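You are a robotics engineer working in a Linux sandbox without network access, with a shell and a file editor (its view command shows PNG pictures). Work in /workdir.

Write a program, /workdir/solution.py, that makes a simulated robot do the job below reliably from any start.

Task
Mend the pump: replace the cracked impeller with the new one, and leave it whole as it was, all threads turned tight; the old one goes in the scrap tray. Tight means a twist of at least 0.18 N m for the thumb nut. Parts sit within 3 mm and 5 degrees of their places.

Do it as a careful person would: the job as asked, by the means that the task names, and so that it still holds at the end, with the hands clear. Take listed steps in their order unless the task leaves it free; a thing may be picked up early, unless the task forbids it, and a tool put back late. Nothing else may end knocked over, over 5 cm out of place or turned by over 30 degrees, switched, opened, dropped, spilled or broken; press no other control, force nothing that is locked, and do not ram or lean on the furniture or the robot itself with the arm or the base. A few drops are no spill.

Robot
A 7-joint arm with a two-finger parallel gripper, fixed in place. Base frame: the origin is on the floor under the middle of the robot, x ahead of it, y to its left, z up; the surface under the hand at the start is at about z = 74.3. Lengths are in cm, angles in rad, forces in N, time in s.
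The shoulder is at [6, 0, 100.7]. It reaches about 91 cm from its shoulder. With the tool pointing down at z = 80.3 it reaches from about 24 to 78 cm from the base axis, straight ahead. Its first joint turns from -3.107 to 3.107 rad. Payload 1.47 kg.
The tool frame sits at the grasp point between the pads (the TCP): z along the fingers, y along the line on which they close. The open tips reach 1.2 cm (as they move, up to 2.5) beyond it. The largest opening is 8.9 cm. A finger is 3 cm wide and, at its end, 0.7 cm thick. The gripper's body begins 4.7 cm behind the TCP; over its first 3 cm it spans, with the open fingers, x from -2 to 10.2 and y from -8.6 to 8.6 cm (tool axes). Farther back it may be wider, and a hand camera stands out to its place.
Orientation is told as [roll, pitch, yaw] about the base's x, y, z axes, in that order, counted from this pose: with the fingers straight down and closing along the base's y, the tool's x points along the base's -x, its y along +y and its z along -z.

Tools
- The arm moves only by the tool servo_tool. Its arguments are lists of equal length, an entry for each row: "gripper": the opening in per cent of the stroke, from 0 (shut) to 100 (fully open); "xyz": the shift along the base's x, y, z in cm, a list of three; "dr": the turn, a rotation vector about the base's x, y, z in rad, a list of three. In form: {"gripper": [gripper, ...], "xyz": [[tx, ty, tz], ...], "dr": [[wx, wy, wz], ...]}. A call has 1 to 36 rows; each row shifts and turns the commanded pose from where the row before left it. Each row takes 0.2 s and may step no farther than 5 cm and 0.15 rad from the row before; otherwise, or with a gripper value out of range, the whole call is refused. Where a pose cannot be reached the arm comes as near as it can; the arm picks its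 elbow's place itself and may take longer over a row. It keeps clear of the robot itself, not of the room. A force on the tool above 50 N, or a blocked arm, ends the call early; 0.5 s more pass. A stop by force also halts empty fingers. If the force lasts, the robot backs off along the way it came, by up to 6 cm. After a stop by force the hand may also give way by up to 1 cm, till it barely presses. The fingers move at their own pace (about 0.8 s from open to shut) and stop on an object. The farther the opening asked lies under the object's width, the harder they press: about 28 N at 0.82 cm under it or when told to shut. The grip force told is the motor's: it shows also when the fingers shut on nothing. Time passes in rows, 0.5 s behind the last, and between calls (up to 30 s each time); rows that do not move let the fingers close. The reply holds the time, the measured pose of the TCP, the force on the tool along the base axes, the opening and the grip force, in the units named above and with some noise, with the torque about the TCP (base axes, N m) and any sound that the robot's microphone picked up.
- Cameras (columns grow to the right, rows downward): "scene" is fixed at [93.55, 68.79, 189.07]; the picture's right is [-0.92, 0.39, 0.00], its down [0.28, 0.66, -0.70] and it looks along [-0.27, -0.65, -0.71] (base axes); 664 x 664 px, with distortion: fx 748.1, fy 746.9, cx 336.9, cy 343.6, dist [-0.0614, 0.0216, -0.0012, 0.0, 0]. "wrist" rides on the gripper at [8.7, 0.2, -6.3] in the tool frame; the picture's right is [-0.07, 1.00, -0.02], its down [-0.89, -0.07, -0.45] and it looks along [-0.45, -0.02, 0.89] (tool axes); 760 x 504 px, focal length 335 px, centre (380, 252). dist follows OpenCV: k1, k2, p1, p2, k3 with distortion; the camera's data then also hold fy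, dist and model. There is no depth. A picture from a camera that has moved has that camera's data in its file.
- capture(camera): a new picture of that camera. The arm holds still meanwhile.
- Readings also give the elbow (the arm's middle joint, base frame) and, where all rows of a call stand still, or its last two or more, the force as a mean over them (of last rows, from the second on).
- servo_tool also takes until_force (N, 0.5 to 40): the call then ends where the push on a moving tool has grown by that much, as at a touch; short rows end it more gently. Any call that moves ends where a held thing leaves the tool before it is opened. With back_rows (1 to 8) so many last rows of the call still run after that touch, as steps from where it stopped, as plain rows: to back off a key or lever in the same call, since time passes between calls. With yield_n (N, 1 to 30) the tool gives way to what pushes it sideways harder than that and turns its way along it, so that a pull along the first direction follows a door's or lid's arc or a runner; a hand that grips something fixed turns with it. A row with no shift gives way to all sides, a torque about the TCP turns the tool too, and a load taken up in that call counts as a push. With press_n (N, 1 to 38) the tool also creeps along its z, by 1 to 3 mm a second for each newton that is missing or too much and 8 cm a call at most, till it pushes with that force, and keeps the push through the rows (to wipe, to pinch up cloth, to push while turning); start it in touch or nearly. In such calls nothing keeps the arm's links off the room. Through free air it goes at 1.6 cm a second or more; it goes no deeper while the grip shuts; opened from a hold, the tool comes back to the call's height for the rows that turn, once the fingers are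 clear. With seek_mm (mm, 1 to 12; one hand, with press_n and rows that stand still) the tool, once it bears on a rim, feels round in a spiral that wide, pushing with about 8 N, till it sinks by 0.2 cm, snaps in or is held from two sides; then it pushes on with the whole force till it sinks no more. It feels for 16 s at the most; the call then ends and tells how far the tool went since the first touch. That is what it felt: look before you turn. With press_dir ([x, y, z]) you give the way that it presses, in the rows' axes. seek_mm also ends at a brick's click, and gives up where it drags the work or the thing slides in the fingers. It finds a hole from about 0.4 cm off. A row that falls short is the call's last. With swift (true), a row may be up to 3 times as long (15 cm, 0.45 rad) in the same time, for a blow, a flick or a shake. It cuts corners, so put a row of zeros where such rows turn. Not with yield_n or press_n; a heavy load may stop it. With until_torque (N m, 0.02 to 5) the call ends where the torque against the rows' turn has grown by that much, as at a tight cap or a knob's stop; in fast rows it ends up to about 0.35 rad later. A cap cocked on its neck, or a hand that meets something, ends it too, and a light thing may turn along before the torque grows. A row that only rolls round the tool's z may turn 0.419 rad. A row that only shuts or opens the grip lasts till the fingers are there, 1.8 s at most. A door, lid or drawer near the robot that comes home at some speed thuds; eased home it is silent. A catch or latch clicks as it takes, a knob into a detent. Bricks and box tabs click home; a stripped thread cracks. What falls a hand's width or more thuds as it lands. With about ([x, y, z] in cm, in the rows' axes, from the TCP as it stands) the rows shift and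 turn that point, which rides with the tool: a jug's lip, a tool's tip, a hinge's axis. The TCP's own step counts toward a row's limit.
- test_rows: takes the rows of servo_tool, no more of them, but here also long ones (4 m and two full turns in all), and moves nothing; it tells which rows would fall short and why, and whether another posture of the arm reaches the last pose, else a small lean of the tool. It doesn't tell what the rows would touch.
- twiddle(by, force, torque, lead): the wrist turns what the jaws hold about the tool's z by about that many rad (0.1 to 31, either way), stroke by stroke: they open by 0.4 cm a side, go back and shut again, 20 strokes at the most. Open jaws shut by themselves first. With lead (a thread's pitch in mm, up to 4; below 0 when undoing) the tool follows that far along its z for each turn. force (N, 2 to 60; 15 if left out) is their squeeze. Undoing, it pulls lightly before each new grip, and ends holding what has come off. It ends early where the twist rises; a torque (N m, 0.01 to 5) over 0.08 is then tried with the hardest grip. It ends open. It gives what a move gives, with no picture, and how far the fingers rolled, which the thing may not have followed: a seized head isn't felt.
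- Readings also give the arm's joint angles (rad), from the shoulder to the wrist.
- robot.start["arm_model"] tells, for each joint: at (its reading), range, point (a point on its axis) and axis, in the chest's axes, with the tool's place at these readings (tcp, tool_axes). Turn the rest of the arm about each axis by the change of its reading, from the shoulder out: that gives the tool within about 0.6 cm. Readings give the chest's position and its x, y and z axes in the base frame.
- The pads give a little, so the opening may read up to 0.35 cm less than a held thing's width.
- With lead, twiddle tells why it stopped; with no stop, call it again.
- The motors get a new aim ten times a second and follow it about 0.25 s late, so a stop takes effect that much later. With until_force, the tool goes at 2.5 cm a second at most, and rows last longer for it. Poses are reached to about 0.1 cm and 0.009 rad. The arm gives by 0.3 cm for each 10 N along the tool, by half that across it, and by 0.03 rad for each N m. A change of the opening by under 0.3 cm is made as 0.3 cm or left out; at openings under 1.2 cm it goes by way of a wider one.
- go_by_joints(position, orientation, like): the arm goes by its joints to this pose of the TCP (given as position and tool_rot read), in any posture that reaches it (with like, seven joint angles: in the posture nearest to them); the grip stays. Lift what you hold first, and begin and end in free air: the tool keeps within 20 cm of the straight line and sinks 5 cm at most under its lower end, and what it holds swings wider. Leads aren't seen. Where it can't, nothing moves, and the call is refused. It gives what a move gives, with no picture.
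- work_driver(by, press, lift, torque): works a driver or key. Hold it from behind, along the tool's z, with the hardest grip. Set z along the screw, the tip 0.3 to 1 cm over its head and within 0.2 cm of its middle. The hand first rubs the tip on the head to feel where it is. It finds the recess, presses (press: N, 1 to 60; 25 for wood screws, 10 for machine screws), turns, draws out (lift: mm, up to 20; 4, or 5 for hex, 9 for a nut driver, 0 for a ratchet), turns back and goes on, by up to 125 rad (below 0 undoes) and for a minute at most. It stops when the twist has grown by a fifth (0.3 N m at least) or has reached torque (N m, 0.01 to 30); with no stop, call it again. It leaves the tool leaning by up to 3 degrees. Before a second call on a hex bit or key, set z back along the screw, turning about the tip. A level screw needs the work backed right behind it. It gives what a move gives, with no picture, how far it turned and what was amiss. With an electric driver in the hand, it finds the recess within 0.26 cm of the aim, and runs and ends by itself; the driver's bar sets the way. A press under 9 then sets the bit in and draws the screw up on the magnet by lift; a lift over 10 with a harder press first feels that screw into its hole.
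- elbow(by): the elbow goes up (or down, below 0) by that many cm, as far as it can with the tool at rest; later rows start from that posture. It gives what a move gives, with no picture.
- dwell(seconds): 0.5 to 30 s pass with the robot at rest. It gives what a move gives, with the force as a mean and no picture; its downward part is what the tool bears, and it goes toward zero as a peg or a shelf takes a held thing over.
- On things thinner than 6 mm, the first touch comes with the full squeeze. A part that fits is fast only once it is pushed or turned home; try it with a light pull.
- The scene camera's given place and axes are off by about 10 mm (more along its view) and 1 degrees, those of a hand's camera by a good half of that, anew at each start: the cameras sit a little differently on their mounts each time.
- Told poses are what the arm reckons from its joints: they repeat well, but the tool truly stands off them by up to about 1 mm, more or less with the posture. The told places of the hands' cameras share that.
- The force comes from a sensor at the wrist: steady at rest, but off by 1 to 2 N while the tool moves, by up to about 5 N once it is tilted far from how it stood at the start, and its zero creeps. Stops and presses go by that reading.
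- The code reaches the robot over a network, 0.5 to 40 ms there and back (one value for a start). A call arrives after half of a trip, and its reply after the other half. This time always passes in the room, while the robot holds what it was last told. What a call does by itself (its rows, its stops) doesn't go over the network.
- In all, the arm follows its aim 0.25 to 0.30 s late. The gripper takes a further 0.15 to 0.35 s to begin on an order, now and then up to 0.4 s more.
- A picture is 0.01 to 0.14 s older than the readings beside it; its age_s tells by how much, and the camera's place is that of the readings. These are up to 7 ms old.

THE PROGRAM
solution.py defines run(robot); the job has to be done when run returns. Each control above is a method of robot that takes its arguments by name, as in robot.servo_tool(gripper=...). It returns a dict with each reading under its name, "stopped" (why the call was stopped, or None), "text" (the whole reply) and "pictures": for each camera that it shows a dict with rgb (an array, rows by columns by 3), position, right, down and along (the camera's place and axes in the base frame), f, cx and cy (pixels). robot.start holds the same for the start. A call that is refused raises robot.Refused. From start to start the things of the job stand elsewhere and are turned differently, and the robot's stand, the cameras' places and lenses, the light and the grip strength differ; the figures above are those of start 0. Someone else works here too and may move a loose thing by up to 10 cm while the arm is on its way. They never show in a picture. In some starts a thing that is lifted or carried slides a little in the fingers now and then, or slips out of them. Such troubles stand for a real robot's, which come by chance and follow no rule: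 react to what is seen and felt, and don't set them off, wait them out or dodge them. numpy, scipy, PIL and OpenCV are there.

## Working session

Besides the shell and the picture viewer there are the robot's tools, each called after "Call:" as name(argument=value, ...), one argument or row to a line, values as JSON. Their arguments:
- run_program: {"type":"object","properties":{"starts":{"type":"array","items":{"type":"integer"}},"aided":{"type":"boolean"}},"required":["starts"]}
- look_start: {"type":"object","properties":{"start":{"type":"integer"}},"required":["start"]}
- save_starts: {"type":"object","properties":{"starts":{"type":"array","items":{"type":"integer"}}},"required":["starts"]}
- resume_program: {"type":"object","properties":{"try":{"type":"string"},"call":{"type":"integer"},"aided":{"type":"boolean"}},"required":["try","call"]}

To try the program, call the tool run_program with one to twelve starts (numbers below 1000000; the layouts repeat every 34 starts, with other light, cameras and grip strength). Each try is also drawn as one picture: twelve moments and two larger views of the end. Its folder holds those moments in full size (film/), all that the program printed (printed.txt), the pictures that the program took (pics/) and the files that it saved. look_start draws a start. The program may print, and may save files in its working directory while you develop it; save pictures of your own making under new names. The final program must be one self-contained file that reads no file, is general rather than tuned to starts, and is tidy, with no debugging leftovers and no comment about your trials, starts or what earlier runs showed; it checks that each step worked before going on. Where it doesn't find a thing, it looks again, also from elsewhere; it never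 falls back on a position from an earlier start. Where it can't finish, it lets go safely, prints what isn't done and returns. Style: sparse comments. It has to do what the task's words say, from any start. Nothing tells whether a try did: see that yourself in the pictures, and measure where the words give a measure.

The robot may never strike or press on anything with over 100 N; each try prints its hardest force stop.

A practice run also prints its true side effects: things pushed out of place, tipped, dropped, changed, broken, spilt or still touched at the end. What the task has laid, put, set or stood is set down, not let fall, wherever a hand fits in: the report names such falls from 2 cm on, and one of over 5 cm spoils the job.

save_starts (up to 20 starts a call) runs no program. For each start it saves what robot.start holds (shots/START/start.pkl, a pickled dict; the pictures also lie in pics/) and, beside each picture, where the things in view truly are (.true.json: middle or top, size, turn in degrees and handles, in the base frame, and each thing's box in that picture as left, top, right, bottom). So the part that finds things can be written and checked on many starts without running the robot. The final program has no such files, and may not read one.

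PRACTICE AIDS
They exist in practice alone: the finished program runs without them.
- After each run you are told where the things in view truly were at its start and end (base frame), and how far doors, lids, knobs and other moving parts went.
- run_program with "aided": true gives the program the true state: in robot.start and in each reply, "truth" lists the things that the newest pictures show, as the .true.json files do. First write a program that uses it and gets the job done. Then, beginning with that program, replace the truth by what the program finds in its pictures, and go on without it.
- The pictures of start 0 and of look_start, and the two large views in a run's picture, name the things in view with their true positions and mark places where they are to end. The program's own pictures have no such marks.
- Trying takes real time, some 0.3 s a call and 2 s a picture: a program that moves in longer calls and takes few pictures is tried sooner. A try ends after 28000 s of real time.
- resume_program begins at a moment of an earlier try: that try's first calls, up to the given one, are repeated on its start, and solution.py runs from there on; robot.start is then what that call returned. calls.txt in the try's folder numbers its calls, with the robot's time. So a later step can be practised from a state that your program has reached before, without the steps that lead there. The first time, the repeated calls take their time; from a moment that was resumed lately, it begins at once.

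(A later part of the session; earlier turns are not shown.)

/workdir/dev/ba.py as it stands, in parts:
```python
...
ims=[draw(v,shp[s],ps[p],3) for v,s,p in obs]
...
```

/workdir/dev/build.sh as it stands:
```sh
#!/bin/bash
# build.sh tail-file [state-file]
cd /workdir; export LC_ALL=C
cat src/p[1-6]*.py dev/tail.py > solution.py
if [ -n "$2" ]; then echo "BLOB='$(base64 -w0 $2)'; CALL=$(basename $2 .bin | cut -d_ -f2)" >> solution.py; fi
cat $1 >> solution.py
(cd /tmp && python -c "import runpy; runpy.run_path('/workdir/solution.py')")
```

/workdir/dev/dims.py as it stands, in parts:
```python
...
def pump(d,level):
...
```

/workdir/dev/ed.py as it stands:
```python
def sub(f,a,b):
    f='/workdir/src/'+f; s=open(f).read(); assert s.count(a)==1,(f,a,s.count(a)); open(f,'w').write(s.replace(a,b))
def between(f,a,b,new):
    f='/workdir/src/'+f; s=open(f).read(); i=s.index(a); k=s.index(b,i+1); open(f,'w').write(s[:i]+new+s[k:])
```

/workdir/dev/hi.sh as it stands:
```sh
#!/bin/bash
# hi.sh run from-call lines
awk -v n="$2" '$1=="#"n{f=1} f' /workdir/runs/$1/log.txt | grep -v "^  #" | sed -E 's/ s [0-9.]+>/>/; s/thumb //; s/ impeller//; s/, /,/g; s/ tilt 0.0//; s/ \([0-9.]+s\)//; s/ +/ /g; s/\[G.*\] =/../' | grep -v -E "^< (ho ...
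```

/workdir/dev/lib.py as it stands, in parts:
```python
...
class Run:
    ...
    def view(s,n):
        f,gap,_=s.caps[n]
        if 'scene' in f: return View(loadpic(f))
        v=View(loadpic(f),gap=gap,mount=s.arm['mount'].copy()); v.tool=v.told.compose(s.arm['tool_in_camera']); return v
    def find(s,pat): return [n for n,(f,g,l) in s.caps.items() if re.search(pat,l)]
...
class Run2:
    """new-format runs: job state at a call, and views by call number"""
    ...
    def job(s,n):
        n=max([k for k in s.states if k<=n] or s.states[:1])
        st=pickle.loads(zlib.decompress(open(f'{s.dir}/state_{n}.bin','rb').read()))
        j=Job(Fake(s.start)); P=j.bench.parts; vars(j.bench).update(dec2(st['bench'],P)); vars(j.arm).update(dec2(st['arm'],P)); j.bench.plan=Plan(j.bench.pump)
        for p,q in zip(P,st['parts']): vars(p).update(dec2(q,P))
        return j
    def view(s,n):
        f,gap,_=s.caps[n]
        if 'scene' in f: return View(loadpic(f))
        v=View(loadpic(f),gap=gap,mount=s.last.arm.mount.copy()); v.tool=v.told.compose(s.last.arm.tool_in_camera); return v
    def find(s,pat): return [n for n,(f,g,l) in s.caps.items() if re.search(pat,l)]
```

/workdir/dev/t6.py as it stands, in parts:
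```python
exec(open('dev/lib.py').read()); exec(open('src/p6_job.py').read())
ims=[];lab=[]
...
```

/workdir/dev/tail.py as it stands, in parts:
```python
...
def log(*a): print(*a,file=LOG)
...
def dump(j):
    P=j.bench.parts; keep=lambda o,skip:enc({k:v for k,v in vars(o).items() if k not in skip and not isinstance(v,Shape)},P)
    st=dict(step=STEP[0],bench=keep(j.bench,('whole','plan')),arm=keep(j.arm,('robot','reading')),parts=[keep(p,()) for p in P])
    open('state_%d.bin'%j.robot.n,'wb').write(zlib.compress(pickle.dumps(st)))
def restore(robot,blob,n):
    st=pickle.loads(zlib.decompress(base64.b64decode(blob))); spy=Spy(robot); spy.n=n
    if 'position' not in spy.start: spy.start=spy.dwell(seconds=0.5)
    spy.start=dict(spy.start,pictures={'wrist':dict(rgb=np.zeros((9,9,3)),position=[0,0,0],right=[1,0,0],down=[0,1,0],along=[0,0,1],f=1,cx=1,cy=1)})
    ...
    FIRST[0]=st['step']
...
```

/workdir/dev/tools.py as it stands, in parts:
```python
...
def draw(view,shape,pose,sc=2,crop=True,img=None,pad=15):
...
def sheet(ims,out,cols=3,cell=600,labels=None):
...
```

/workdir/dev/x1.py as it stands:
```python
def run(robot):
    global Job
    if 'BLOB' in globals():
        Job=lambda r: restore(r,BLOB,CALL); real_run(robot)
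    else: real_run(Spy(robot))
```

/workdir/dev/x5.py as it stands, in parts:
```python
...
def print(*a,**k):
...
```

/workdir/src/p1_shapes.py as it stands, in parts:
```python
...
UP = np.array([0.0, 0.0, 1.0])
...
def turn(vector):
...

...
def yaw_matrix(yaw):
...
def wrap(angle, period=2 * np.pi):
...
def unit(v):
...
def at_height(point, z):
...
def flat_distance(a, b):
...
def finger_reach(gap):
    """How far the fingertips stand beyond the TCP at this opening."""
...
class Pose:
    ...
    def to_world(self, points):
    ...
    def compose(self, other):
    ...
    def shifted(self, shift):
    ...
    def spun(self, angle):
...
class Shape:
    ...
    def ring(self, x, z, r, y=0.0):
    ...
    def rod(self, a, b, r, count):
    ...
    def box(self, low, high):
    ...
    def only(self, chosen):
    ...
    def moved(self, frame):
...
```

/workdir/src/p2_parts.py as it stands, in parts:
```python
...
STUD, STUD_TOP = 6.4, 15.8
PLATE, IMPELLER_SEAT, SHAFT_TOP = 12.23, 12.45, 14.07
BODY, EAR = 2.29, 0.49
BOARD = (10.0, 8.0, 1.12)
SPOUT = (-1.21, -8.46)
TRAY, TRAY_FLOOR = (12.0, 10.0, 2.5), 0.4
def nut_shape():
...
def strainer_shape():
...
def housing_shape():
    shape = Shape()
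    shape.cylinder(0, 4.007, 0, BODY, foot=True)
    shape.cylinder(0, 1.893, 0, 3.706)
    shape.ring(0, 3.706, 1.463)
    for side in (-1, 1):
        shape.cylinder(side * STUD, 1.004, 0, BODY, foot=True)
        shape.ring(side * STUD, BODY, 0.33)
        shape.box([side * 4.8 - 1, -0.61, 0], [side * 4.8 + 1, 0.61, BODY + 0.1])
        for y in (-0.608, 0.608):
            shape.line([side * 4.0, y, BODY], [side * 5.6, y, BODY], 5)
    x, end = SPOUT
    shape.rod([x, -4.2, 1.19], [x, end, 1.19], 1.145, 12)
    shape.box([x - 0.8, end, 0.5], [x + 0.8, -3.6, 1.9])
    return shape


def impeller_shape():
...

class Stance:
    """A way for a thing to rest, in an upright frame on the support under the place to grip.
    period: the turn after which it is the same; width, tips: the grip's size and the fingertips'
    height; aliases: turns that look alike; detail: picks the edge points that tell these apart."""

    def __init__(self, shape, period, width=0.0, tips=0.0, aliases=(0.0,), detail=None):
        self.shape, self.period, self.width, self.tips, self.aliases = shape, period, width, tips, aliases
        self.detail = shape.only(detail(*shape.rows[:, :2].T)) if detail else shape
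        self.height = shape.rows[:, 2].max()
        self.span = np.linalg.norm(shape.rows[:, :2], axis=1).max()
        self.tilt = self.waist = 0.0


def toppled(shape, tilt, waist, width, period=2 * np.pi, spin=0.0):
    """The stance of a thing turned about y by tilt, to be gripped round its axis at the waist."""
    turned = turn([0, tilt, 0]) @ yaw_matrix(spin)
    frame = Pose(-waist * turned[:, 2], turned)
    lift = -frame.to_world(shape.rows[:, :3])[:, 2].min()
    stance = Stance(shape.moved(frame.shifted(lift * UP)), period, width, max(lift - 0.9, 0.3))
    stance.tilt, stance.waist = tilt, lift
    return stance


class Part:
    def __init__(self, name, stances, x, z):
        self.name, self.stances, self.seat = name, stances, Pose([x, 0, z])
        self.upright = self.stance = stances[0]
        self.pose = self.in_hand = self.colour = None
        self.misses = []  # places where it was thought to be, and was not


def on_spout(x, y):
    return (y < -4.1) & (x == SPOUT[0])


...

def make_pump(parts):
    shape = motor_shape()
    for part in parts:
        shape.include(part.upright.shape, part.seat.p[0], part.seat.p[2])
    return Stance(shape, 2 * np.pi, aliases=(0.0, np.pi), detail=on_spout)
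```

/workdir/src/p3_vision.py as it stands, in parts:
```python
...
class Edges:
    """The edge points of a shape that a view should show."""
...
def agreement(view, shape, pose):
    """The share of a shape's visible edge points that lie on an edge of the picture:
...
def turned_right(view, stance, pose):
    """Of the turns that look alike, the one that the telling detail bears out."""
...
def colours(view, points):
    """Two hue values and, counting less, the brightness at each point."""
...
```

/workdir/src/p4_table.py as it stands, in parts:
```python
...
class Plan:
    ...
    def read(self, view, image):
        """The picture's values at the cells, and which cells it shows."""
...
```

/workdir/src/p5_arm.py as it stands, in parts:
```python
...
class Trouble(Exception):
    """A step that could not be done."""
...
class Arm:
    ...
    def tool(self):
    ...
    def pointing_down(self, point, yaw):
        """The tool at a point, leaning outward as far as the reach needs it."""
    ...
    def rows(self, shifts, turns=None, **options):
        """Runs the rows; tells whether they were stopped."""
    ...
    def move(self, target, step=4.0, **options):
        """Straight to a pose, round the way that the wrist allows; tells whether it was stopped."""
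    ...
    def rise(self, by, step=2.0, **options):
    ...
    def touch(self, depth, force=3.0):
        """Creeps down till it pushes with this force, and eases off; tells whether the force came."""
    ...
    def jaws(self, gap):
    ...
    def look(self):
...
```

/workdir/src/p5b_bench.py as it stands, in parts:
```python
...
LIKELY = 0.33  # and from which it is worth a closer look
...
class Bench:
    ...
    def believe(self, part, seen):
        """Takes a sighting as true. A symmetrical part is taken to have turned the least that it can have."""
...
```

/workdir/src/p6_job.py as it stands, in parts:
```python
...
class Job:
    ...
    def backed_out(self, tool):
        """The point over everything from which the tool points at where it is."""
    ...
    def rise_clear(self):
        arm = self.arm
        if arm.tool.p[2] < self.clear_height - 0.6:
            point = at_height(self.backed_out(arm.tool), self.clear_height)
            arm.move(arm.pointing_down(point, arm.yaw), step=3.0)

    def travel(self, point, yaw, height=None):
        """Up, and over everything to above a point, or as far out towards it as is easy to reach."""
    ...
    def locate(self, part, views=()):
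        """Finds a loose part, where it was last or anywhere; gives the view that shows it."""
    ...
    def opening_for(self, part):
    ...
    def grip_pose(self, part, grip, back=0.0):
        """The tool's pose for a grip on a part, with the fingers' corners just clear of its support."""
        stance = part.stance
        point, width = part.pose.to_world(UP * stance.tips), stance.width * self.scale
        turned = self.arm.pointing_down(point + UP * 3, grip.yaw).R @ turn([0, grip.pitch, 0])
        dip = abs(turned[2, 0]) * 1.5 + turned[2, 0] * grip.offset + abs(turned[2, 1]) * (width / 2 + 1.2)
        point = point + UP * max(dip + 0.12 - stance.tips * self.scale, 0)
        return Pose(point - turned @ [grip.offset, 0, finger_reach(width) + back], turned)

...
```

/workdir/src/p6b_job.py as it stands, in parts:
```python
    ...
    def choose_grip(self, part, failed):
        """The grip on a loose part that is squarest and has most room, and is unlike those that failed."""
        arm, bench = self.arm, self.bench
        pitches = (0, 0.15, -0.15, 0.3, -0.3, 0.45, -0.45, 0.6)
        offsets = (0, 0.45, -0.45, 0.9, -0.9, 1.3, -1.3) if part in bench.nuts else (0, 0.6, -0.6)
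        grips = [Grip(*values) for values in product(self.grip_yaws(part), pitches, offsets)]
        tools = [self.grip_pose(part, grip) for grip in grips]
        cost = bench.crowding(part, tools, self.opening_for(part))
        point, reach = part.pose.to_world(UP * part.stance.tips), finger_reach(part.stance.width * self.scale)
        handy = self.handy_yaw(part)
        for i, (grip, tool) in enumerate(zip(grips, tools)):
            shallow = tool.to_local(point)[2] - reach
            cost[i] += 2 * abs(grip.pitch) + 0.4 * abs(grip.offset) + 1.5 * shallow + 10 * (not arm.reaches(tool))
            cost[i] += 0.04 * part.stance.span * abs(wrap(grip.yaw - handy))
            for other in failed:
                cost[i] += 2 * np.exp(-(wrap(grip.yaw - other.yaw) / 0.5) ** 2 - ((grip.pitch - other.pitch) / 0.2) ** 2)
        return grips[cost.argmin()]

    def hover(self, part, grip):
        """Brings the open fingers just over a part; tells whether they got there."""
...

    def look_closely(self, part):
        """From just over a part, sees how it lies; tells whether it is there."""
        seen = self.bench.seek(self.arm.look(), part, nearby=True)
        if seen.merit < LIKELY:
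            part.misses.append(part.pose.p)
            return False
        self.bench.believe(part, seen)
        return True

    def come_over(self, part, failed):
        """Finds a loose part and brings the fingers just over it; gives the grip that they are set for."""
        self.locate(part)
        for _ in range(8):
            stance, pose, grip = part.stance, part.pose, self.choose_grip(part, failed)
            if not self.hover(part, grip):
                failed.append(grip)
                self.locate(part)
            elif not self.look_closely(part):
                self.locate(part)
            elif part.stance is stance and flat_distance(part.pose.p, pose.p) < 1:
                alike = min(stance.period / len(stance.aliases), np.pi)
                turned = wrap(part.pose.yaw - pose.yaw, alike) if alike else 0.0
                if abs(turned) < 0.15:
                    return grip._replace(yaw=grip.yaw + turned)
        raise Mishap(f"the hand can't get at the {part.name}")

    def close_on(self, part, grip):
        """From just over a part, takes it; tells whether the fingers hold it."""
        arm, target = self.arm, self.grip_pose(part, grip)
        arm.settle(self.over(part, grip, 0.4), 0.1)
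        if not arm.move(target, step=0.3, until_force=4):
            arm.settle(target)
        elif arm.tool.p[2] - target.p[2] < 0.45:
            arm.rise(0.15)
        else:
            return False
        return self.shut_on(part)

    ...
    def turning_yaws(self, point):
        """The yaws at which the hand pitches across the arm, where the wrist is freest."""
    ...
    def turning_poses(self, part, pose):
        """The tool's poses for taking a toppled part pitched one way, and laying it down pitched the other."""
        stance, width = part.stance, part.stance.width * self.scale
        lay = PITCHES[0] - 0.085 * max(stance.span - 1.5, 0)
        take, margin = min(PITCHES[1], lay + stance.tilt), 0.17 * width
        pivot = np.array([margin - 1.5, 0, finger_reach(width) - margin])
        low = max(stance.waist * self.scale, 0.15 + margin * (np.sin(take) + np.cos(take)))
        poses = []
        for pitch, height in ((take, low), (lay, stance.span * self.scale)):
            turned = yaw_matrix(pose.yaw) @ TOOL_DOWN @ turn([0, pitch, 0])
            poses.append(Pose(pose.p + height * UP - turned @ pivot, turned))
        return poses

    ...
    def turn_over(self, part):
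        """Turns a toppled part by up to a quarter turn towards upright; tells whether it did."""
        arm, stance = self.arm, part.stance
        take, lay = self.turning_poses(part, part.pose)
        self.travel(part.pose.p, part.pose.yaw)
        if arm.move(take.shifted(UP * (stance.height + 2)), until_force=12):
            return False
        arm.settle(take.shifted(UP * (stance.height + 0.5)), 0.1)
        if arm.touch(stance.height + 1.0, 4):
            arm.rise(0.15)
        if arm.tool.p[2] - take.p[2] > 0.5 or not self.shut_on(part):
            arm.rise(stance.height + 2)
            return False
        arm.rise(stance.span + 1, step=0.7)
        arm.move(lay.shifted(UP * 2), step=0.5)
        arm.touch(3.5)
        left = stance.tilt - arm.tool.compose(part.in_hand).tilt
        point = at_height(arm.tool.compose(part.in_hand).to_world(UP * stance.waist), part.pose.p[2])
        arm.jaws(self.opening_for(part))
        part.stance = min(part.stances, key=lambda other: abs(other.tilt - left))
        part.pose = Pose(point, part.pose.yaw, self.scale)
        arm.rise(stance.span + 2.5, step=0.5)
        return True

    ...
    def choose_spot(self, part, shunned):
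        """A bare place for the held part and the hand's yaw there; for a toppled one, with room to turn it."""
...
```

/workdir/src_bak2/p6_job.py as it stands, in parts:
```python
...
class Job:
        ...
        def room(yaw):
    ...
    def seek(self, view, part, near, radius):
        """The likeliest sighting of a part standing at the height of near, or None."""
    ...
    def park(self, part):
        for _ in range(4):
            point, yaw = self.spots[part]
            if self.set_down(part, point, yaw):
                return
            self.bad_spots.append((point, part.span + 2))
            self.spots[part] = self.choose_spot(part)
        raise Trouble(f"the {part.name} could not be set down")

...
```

```bash
cd /workdir && cat > /tmp/e1.py <<'EOF'
exec(open('/workdir/dev/ed.py').read())
f='p2_parts.py'
sub(f,"SPOUT = (-1.21, -8.46)","SPOUT_X, SPOUT_END, SPOUT_RADIUS = -1.21, -8.46, 1.145")
sub(f,"""    x, end = SPOUT
    shape.rod([x, -4.2, 1.19], [x, end, 1.19], 1.145, 12)
    shape.box([x - 0.8, end, 0.5], [x + 0.8, -3.6, 1.9])
""","""    shape.rod([SPOUT_X, -4.2, 1.19], [SPOUT_X, SPOUT_END, 1.19], SPOUT_RADIUS, 12)
    shape.box([SPOUT_X - 0.8, SPOUT_END, 0.5], [SPOUT_X + 0.8, -3.6, 1.9])
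""")
between(f,"class Stance:","class Part:",'''class Stance:
    """A way for a thing to rest, in an upright frame on the support under its middle.
    period: the turn after which it is the same; width, tips: the grip's size and the fingertips'
    height; aliases: turns that look alike; detail: picks the edge points that tell these apart."""

    def __init__(self, shape, period, width=0.0, tips=0.0, aliases=(0.0,), detail=None):
        self.shape, self.period, self.width, self.tips, self.aliases = shape, period, width, tips, aliases
        self.detail = shape.only(detail(shape.rows)) if detail else shape
        self.height = shape.rows[:, 2].max()
        self.span = np.linalg.norm(shape.rows[:, :2], axis=1).max()
        self.tilt, self.handle = 0.0, np.zeros(3)


class Toppled(Stance):
    """The stance of a thing spun about z and then tilted about y. hold: the point of it to grip."""

    def __init__(self, shape, tilt, hold, width, period=2 * np.pi, spin=0.0, **looks):
        turned = turn([0, tilt, 0]) @ yaw_matrix(spin)
        frame = Pose(-hold[2] * turned[:, 2], turned)
        self.waist = -frame.to_world(shape.rows[:, :3])[:, 2].min()
        super().__init__(shape.moved(frame.shifted(self.waist * UP)), period, width, max(self.waist - 0.9, 0.3), **looks)
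        self.tilt, self.handle = tilt, frame.to_world(hold)
        self.sweep = np.linalg.norm(self.shape.rows[:, :2] - self.handle[:2], axis=1).max()


''')
between(f,"def on_spout(","def make_pump(",'''def on_spout(rows):
    return np.abs(rows[:, 6]) == SPOUT_RADIUS


def on_bore(rows):
    return np.hypot(rows[:, 0], rows[:, 1]) < 0.6


def make_nut(side):
    shape, hold = nut_shape(), 1.13 * UP
    stances = [Stance(shape, 0.0, 2.56, 0.35), Toppled(shape, np.pi, hold, 2.56, 0.0),
               Toppled(shape, np.pi / 2, hold, 2.56), Toppled(shape, 0.89, hold, 2.56)]
    return Part("thumb nut", stances, side * STUD, PLATE + BODY + EAR)


def make_strainer():
    underside = strainer_shape()
    underside.ring(0, 0, 3.01)
    underside.ring(0, 0, 2.1)
    underside.rows[underside.rows[:, 2] == EAR, 2] = 0
    stances = [Stance(strainer_shape(), np.pi, 5.2, 1.0), Toppled(underside, np.pi, 0.1 * UP, 6.0, np.pi)]
    return Part("strainer", stances, 0, PLATE + BODY)


def make_housing():
    underside = housing_shape()
    underside = underside.only(underside.rows[:, 2] > 0)
    underside.rows[underside.rows[:, 2] == BODY, 2] = 0
    underside.ring(0, 0, 3.42)
    looks = dict(aliases=(0.0, np.pi), detail=on_spout)
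    stances = [Stance(housing_shape(), 2 * np.pi, 3.8, BODY + 0.22, **looks),
               Toppled(underside, np.pi, [SPOUT_X, -6.3, 1.6], 2 * SPOUT_RADIUS, spin=-np.pi / 2, **looks)]
    return Part("housing", stances, 0, PLATE)


def make_impeller(name):
    shape = impeller_shape()
    rings = shape.only(shape.rows[:, 7] > 0)
    stances = [Stance(shape, np.pi, 1.83, 1.67, (0.0, np.pi / 3, -np.pi / 3), on_bore),
               Toppled(rings, 2.56, 0.15 * UP, 5.75)]
    return Part(name, stances, 0, IMPELLER_SEAT)


''')
f='p6_job.py'
sub(f,"part.pose.to_world(UP * stance.tips), stance.width","part.pose.to_world(stance.handle + UP * stance.tips), stance.width")
sub(f,"""        if arm.tool.p[2] < self.clear_height - 0.6:
            point = at_height(self.backed_out(arm.tool), self.clear_height)
            arm.move(arm.pointing_down(point, arm.yaw), step=3.0)
""","""        for _ in range(4):
            point = at_height(self.backed_out(arm.tool), self.clear_height)
            if arm.tool.p[2] > point[2] - 0.6 or not arm.move(arm.pointing_down(point, arm.yaw), step=3.0):
                return
            arm.rows(1.5 * unit(at_height(arm.tool.p - self.bench.pump.p, 0)), until_force=20)
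        raise Trouble("the hand is caught")
""")
f='p6b_job.py'
sub(f,'''"""The grip on a loose part that is squarest and has most room, and is unlike those that failed."""
        arm, bench = self.arm, self.bench''','''"""The squarest and roomiest grip on a loose part, unlike those that failed; None if none has room."""
        arm, bench, stance = self.arm, self.bench, part.stance''')
sub(f,"""        point, reach = part.pose.to_world(UP * part.stance.tips), finger_reach(part.stance.width * self.scale)
""","""        cost[cost > 2] = np.inf
        point, reach = part.pose.to_world(stance.handle + UP * stance.tips), finger_reach(stance.width * self.scale)
""")
sub(f,"0.04 * part.stance.span * abs","0.04 * stance.span * abs")
sub(f,"        return grips[cost.argmin()]\n","        return grips[cost.argmin()] if cost.min() < np.inf else None\n")
between(f,"    def look_closely(","    def close_on(",'''    def look_closely(self, part):
        """From just over a part, sees how it lies; tells whether it is there."""
        seen = self.bench.seek(self.arm.look(), part, nearby=True)
        if seen.merit > LIKELY:
            self.bench.believe(part, seen)
        return seen.merit > LIKELY

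    def come_over(self, part, failed):
        """Finds a loose part and brings the fingers just over it; gives the grip that they are set for."""
        self.locate(part)
        for _ in range(8):
            stance, pose, grip = part.stance, part.pose, self.choose_grip(part, failed)
            if grip and not self.hover(part, grip):
                failed.append(grip)
                self.locate(part)
            elif not (grip and self.look_closely(part)):
                part.misses.append(pose.p)
                self.locate(part)
            elif part.stance is stance and flat_distance(part.pose.p, pose.p) < 1:
                alike = min(stance.period / len(stance.aliases), np.pi)
                turned = wrap(part.pose.yaw - pose.yaw, alike) if alike else 0.0
                if abs(turned) < 0.15 and flat_distance(part.pose.to_world(stance.handle), pose.to_world(stance.handle)) < 1:
                    return grip._replace(yaw=grip.yaw + turned)
        raise Trouble(f"the hand can't get at the {part.name}")

'''.replace("""part.stance is stance and flat_distance(part.pose.p, pose.p) < 1:""","""part.stance is stance and flat_distance(*(p.to_world(stance.handle) for p in (pose, part.pose))) < 1:""").replace(" and flat_distance(part.pose.to_world(stance.handle), pose.to_world(stance.handle)) < 1:",":"))
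sub(f,"(lay, stance.span * self.scale)","(lay, stance.sweep * self.scale)")
sub(f,"Pose(pose.p + height * UP - turned @ pivot, turned)","Pose(pose.to_world(stance.handle) + height * UP - turned @ pivot, turned)")
sub(f,"self.travel(part.pose.p, part.pose.yaw)","self.travel(take.p, part.pose.yaw)")
sub(f,"arm.rise(stance.span + 1, step=0.7)","arm.rise(stance.sweep + 1, step=0.7)")
sub(f,"        arm.touch(3.5)\n        left","        arm.touch(3 + stance.sweep / 4)\n        left")
EOF
python /tmp/e1.py && cat > dev/t16.py <<'EOF'
exec(open('dev/lib.py').read())
r=Run2(28,123); j=r.job(315); b=j.bench; h=b.housing; h.stances=make_housing().stances; h.upright=h.stance=h.stances[0]; ims=[]
for n in (369,496,615,489):
    v=r.view(n)
    if n==489: s=b.seek(v,h,True)
    else: s=b.seek(v,h); b.believe(h,s)
    print(n,s,'| upright',b.seek(v,h,True,[h.upright]).merit)
    ims.append(draw(v,s.stance.shape,s.pose,4))
sheet(ims,'v/a.png',2,520)
print(h.stances[1].handle,h.stances[1].sweep,h.stances[1].waist,h.stances[1].span)
EOF
python dev/t16.py
```

```text
369 0.77 st3.14 <[74.81, 0.59, 74.34] yaw 77.2 tilt 0.0 s 1.015> | upright 0.6760999718689726
496 0.74 st3.14 <[74.86, 0.55, 74.33] yaw 77.3 tilt 0.0 s 1.015> | upright 0.49271396618691754
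615 0.77 st3.14 <[74.87, 0.68, 74.34] yaw 77.3 tilt 0.0 s 1.015> | upright 0.6619456324966285
489 0.60 st3.14 <[74.84, 0.6, 74.36] yaw 77.4 tilt 0.0 s 1.015> | upright 0.5330235148304766
[6.30000000e+00 1.21000000e+00 6.66133815e-16] 10.882753731116104 2.1060000000000003 8.221832423636892
```

View /workdir/v/a.png

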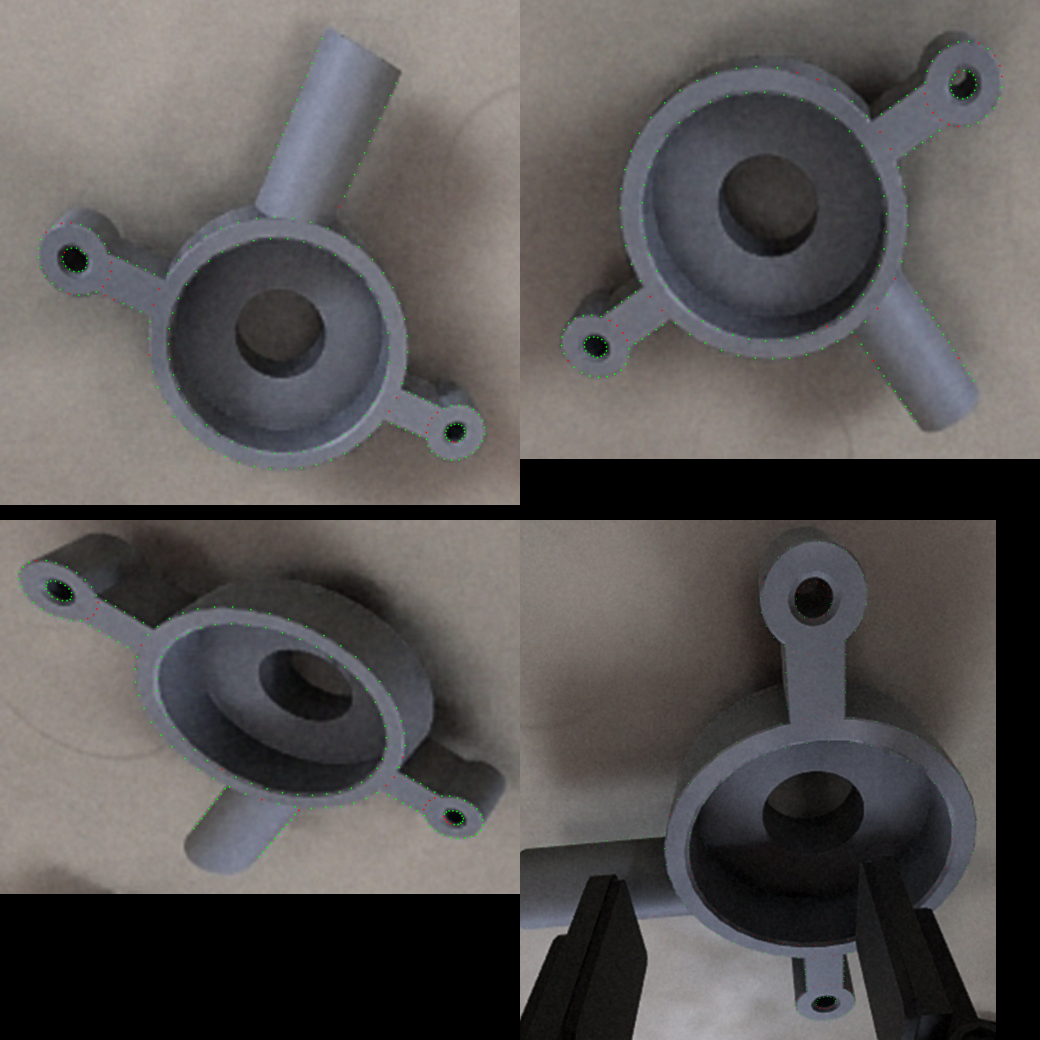

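```bash
cd /workdir && cat > dev/t16.py <<'EOF'
exec(open('dev/lib.py').read())
for s in (1,19,21,22,24,26,28,7):
    r=Run2(23,s); out=[]
    for n in r.find('seek.*housing')[:3]:
        j=r.job(n); b=j.bench; h=b.housing; h.stances=make_housing().stances; h.upright=h.stance=h.stances[0]; v=r.view(n)
        out.append((round(b.seek(v,h,False,[h.upright]).merit,2),round(b.seek(v,h,False,h.stances[1:]).merit,2)))
    print(s,out)
EOF
python dev/t16.py
sed -i 's/parts=\[keep(p,()) for p in P\]/parts=[keep(p,("stances",)) for p in P]/; s/    for p,s in zip(P,st\[.parts.\]): vars(p).update(dec(s,P))/    for p,s in zip(P,st["parts"]): vars(p).update({k:v for k,v in dec(s,P).items() if k!="stances"})/' dev/tail.py
sed -i 's/for p,q in zip(P,st\[.parts.\]): vars(p).update(dec2(q,P))/for p,q in zip(P,st["parts"]): vars(p).update({k:v for k,v in dec2(q,P).items() if k!="stances"})/' dev/lib.py
dev/build.sh dev/x1.py runs/028_start123/state_315.bin
```

```text
1 [(0.82, 0.36), (0.77, 0.24)]
19 [(0.75, 0.31), (0.75, 0.24)]
21 [(0.79, 0.33), (0.77, 0.23), (0.8, np.float32(0.37))]
22 [(0.71, 0.31), (0.73, 0.22)]
24 [(0.81, 0.39), (0.79, 0.26)]
26 [(0.72, 0.32), (0.78, 0.22)]
28 [(0.76, 0.34), (0.71, 0.2)]
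7 [(0.76, 0.34), (0.79, 0.23)]
```

Call:
resume_program(
  try="028_start123",
  call=315,
  aided=true,
)

```text
start 123: the program ran to its end; ended at 1263 s after 305 calls; force stops 0; side effects: sump housing was dropped, not set down; sump nut1 was dropped, not set down; picture: runs/029_start123/film.png
truly, at the start (base frame, cm): new impeller middle [43.9, -30.5, 75.6], turned -61.0 degrees; pump housing middle [59.9, -26.3, 88.5], turned -130.0 degrees; pump strainer middle [61.6, -27.8, 90.4], turned -130.0 degrees; thumb nut middle [65.7, -22.8, 90.3], turned -130.0 degrees; thumb nut middle [57.5, -32.8, 90.3], turned -130.0 degrees; sump scrap top [51.0, -43.6, 74.7], turned -132.0 degrees; scrap tray middle [51.0, -43.6, 75.6], turned -132.0 degrees
truly, at the end (base frame, cm): pump housing middle [59.9, -26.4, 88.5], turned -129.0 degrees; pump strainer middle [61.6, -27.8, 90.4], turned -129.0 degrees; thumb nut middle [65.7, -22.8, 90.3], turned -175.0 degrees; thumb nut middle [57.5, -32.8, 90.3], turned -95.0 degrees; cracked impeller middle [51.5, -44.1, 76.3], turned 64.0 degrees; sump scrap top [51.1, -43.7, 74.7], turned -132.0 degrees; scrap tray middle [51.1, -43.7, 75.6], turned -132.0 degrees; leaflet middle [90.8, -25.0, 86.6], turned -115.0 degrees
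The pump is mended, and the cracked impeller is in the scrap tray.
```

```bash
cd /workdir && dev/hi.sh 029_start123 316 40 | grep -v "^< seek"; grep -n "> park" runs/023_start29/log.txt; cat > dev/x6.py <<'EOF'
def tip(j,part,axis,angle):
    arm=j.arm; point,yaw=j.choose_spot(part,[]); yaw=j.turning_yaws(point)[0]
    j.travel(point,yaw); t=arm.tool
    arm.move(Pose(at_height(t.p,point[2]+15),t.R@turn(np.array(axis)*angle)),step=1)
    arm.touch(15); log('TIPPED',arm.tool.compose(part.in_hand))
    arm.jaws(j.opening_for(part)+1); part.pose=Pose(point,arm.tool.compose(part.in_hand).yaw,j.scale); arm.rise(10,step=0.5)
def run(robot):
    j=restore(robot,BLOB,CALL); tip(j,j.bench.strainer,[0,1,0],1.13); j.rise_clear()
EOF
dev/build.sh dev/x6.py runs/023_start29/state_$(grep "> park strainer" runs/023_start29/log.txt | awk '{print $NF}').bin
```

```text
< choose_grip housing [] = G(-1.79,0.00,0.00) 
< can_turn housing = False 
< close_on housing G(-1.79,0.00,0.00) = False 
< choose_grip housing .. G(1.35,0.00,0.00) 
< is_square housing = False 
> park housing @ 344
< choose_spot housing [] = [[33.75,-33.25,74.35],3.84] 
< check_grip housing = None <[-6.52,-1.29,-3.6] yaw 0.3 tilt 1.5>
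< choose_grip housing [] = G(-2.44,0.00,0.00) 
< can_turn housing = True 
> turn_over housing @ 358
< choose_grip housing [] = G(2.27,0.00,0.00) 
< can_turn housing = False 
> insert housing @ 381
< check_grip housing = None <[-0.06,-0.01,-4.83] yaw -0.0 tilt 1.1>
< check_grip housing = None <[-0.06,-0.01,-4.83] yaw -0.0 tilt 1.4>
> press_home housing 8 @ 393
=== STEP 8 fit the strainer @ 402
< choose_grip strainer [] = G(-2.26,0.00,0.00) 
< can_turn strainer = False 
> insert strainer @ 417
< check_grip strainer = None <[-0.02,-0.01,-3.2] yaw -0.3 tilt 0.8>
< check_grip strainer = None <[-0.03,-0.0,-3.21] yaw -0.3 tilt 1.4>
> press_home strainer 8 @ 429
=== STEP 9 screw on the first nut @ 436
< choose_grip nutA [] = G(-2.26,0.00,0.00) 
89:> park thumb nutA @ 78
168:> park thumb nutB @ 149
192:> park strainer @ 165
216:> park housing @ 181
```

Call:
resume_program(
  try="023_start29",
  call=165,
  aided=true,
)

```text
start 29: the program ran to its end; ended at 364 s after 7 calls; force stops 0; side effects: none; picture: runs/030_start29/film.png
truly, at the start (base frame, cm): new impeller middle [23.3, -46.1, 75.4], turned 104.0 degrees; pump housing middle [51.0, -37.0, 88.8], turned -131.0 degrees; pump strainer middle [52.8, -38.5, 90.7], turned -131.0 degrees; thumb nut middle [57.2, -33.4, 90.6], turned -131.0 degrees; thumb nut middle [48.3, -43.6, 90.6], turned -131.0 degrees; sump scrap top [38.5, -58.7, 74.4], turned -154.0 degrees
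truly, at the end (base frame, cm): new impeller middle [23.3, -46.1, 75.4], turned 104.0 degrees; pump housing middle [51.0, -37.0, 88.8], turned -131.0 degrees; pump strainer middle [49.5, -22.6, 75.5], turned 66.0 degrees; thumb nut middle [58.4, -16.7, 74.9], turned 109.0 degrees; thumb nut middle [62.2, -12.3, 74.9], turned 124.0 degrees; cracked impeller middle [52.8, -38.5, 88.4], turned -131.0 degrees; sump scrap top [38.5, -58.7, 74.4], turned -154.0 degrees; white round brick middle [63.7, 11.1, 75.2], turned 6.0 degrees; white two-by-four brick middle [73.3, 10.3, 75.2], turned -124.0 degrees; blue two-by-two brick middle [80.7, 12.4, 75.2], turned -173.0 degrees; leaflet middle [84.0, -34.8, 86.6], turned -114.0 degrees; green round brick middle [86.1, 4.0, 75.2], turned -151.0 degrees
```

```bash
cd /workdir && grep TIPPED runs/030_start29/log.txt; awk '$1=="#318"{f=1} $1=="#336"{exit} f' runs/029_start123/log.txt | sed -E 's/ q \[[^]]*\]//; s/, /,/g' | cut -c1-170
```

```text
TIPPED <[48.89, -20.11, 81.15] yaw 68.8 tilt 64.9 s 1.054>
  #318 go_by 0  {'sition': [64.43,-19.08,98.84]} t 634.0 p [64.43,-19.12,98.85] r [0.0,-0.004,1.044] F [-0.4,0.5,-0.4] T 0.01 gap 0.0 22.4 
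  #319 capture
< seek  housing True [st0.00] = 0.09 st0.00 <[64.48,-18.87,93.92] yaw -28.7 tilt 11.9 s 1.015>  
< seek  housing = 0.34 st0.00 <[61.8,-27.61,88.62] yaw 55.2 tilt 0.0 s 1.015> (7.6s) 
  #320 go_by 0  {'sition': [64.43,-19.08,98.84]} t 644.7 p [64.48,-19.11,98.81] r [-0.002,-0.001,3.128] F [-0.3,0.8,-0.1] T 0.01 gap 0.0 22.2 
  #321 capture
< seek  housing True [st0.00] = 0.14 st0.00 <[64.45,-18.97,94.04] yaw -28.4 tilt 12.4 s 1.015>  
< seek  housing = 0.64 st3.14 <[74.9,0.72,74.35] yaw -102.5 tilt 0.0 s 1.015> (8.2s) 
< choose_grip housing [] = G(-1.79,0.00,0.00)  
  #322 servo 1 [0.0,0.0,0.0,0.0]  t 654.4 p [64.45,-19.09,98.79] r [-0.002,-0.001,3.126] F [-0.3,0.8,-0.1] T 0.01 gap 3.81 0.0 
  #323 go_by 0  {'sition': [74.71,-5.79,98.84]} t 656.4 p [74.72,-5.72,98.79] r [0.06,0.007,-1.785] F [-0.3,0.7,-0.3] T 0.0 gap 3.81 0.1 
  #324 servo 6 [-0.01,-0.07,-17.24,-0.0] {'_force': 6} t 664.0 p [74.69,-5.9,81.55] r [0.002,0.0,-1.794] F [-0.4,0.5,-0.2] T 0.02 gap 3.81 0.1 
< hover housing G(-1.79,0.00,0.00) = True  
  #325 capture
< seek  housing = 0.49 st3.14 <[74.85,0.55,74.33] yaw -102.6 tilt 0.0 s 1.015>  
< can_turn housing = False  
  #326 servo 2 [-0.03,-0.06,-0.62,0.0]  t 665.9 p [74.66,-5.92,80.92] r [0.002,0.0,-1.794] F [-0.4,0.8,-0.1] T 0.02 gap 3.81 0.0 
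  #327 servo 11 [0.0,-0.04,-2.92,0.0] {'_force': 4} t 668.6 p [74.66,-5.92,78.01] r [0.0,0.0,-1.785] F [-0.4,0.9,-0.1] T 0.01 gap 3.81 0.2 
  #328 servo 1 [0.0,0.0,0.0,0.0]  t 670.0 p [74.66,-5.92,78.02] r [0.0,0.0,-1.785] F [-0.4,0.9,-0.2] T 0.02 gap 0.0 22.7 
  #329 servo 1 [0.0,0.0,0.0,0.0]  t 671.3 p [74.66,-5.92,78.02] r [0.0,0.0,-1.785] F [-0.4,1.0,0.0] T 0.01 gap 3.81 0.0 
< close_on housing G(-1.79,0.00,0.00) = False  
> come_over housing [G(-1.79,0.00,0.00)] @ 329
> locate housing @ 329
  #330 servo 8 [0.0,0.0,20.82,0.0]  t 673.5 p [74.63,-5.9,98.88] r [0.054,0.007,-1.785] F [-0.3,0.7,0.2] T 0.0 gap 3.81 0.1 
  #331 go_by 0  {'sition': [74.85,0.55,98.84]} t 674.3 p [74.88,0.53,98.86] r [0.061,0.009,-1.695] F [-0.3,0.1,-0.8] T 0.01 gap 3.81 0.0 
  #332 capture
< seek  housing True [st3.14] = 0.78 st3.14 <[74.82,0.79,74.33] yaw 77.6 tilt 0.0 s 1.015>  
< choose_grip housing [G(-1.79,0.00,0.00)] = G(1.35,0.00,0.00)  
  #333 servo 1 [0.0,0.0,0.0,0.0]  t 675.2 p [74.88,0.57,98.86] r [0.061,0.011,-1.693] F [-0.3,0.9,-0.3] T 0.0 gap 3.81 0.2 
  #334 go_by 0  {'sition': [75.0,7.3,98.84]} t 679.7 p [75.04,7.34,98.78] r [-0.073,-0.026,1.356] F [-0.4,0.8,-0.2] T 0.01 gap 3.81 0.0 
  #335 servo 6 [-0.04,-0.04,-17.25,-0.0] {'_force': 6} t 687.4 p [74.96,7.28,81.59] r [-0.005,0.002,1.347] F [-0.4,0.9,-0.1] T 0.01 gap 3.81 0.1 
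< hover housing G(1.35,0.00,0.00) = True  
```

```bash
cd /workdir && awk '$1=="#359"{f=1} $1=="#371"{exit} f' runs/029_start123/log.txt | sed -E 's/ q \[[^]]*\]//; s/, /,/g' | cut -c1-175; cat > /tmp/e1.py <<'EOF'
exec(open('/workdir/dev/ed.py').read())
between('p3_vision.py',"def turned_right(","def colours(",'''def turned_right(view, stance, pose):
    """Of the turns that look alike, the one that the telling detail bears out, or else one that hides it."""
    def merit(other):
        return agreement(view, stance.detail, other) if Edges(view, stance.detail, other).keep.mean() > 0.2 else 0.25

    return max((pose.spun(alias) for alias in stance.aliases), key=merit)


''')
EOF
python /tmp/e1.py; dev/build.sh dev/x1.py
```

```text
  #359 servo 7 [0.0,0.0,17.27,0.0]  t 737.7 p [29.55,-38.45,98.9] r [0.0,-0.002,-2.436] F [-0.4,0.7,-0.4] T 0.0 gap 3.81 0.0 
  #360 go_by 0  {'sition': [28.57,-39.25,98.84]} t 738.5 p [28.6,-39.28,98.8] r [-0.002,0.0,-2.436] F [-0.8,0.6,-0.3] T 0.01 gap 3.81 0.1 
  #361 servo 9 [-0.03,0.03,-14.74,-0.0] {'_force': 12} t 745.2 p [28.59,-39.24,84.13] r [0.005,1.122,-2.435] F [-0.3,0.4,-0.7] T -0.03 gap 3.81 0.0 
  #362 servo 3 [-0.02,-0.01,-1.57,0.0]  t 746.3 p [28.59,-39.23,82.59] r [0.005,1.122,-2.435] F [-0.1,0.6,-0.7] T -0.04 gap 3.81 0.0 
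  #363 servo 36 [0.0,0.0,-4.71,0.0] {'_force': 4} t 754.0 p [28.58,-39.28,77.81] r [0.004,1.122,-2.437] F [-0.1,0.6,-0.6] T -0.03 gap 3.81 0.0 
  #364 servo 1 [0.0,0.0,0.0,0.0]  t 755.4 p [28.58,-39.28,77.93] r [-0.003,1.113,-2.441] F [-0.4,0.1,-0.3] T -0.03 gap 2.33 27.2 
  #365 servo 17 [0.0,0.0,11.88,0.0]  t 759.3 p [28.54,-39.21,89.83] r [0.002,1.117,-2.43] F [-0.1,0.7,-2.0] T -0.04 gap 2.33 28.2 
  #366 servo 16 [2.82,2.34,-2.16,-0.01]  t 763.1 p [31.43,-36.84,87.76] r [0.005,-0.948,-2.436] F [0.0,0.7,-1.7] T 0.06 gap 2.33 27.8 
  #367 servo 36 [0.0,0.0,-5.72,0.0] {'_force': 3.0} t 767.6 p [31.44,-36.89,84.8] r [0.0,-0.948,-2.435] F [0.1,1.1,0.1] T 0.06 gap 2.33 27.8 ['stopped in row 20: the force on 
  #368 servo 1 [0.0,0.0,0.0,0.0]  t 768.8 p [31.43,-36.89,84.8] r [0.0,-0.948,-2.435] F [0.0,0.9,-0.4] T 0.07 gap 3.84 0.0 
  #369 servo 22 [0.0,0.0,10.72,0.0]  t 773.7 p [31.42,-36.84,95.59] r [0.002,-0.948,-2.435] F [0.0,0.8,-0.6] T 0.07 gap 3.84 0.0 
> come_over housing [] @ 369
> locate housing @ 369
  #370 servo 8 [2.86,2.46,3.25,0.0]  t 775.9 p [34.28,-34.44,98.8] r [0.002,0.0,-2.433] F [-0.3,0.6,-0.4] T 0.02 gap 3.84 0.0 
```

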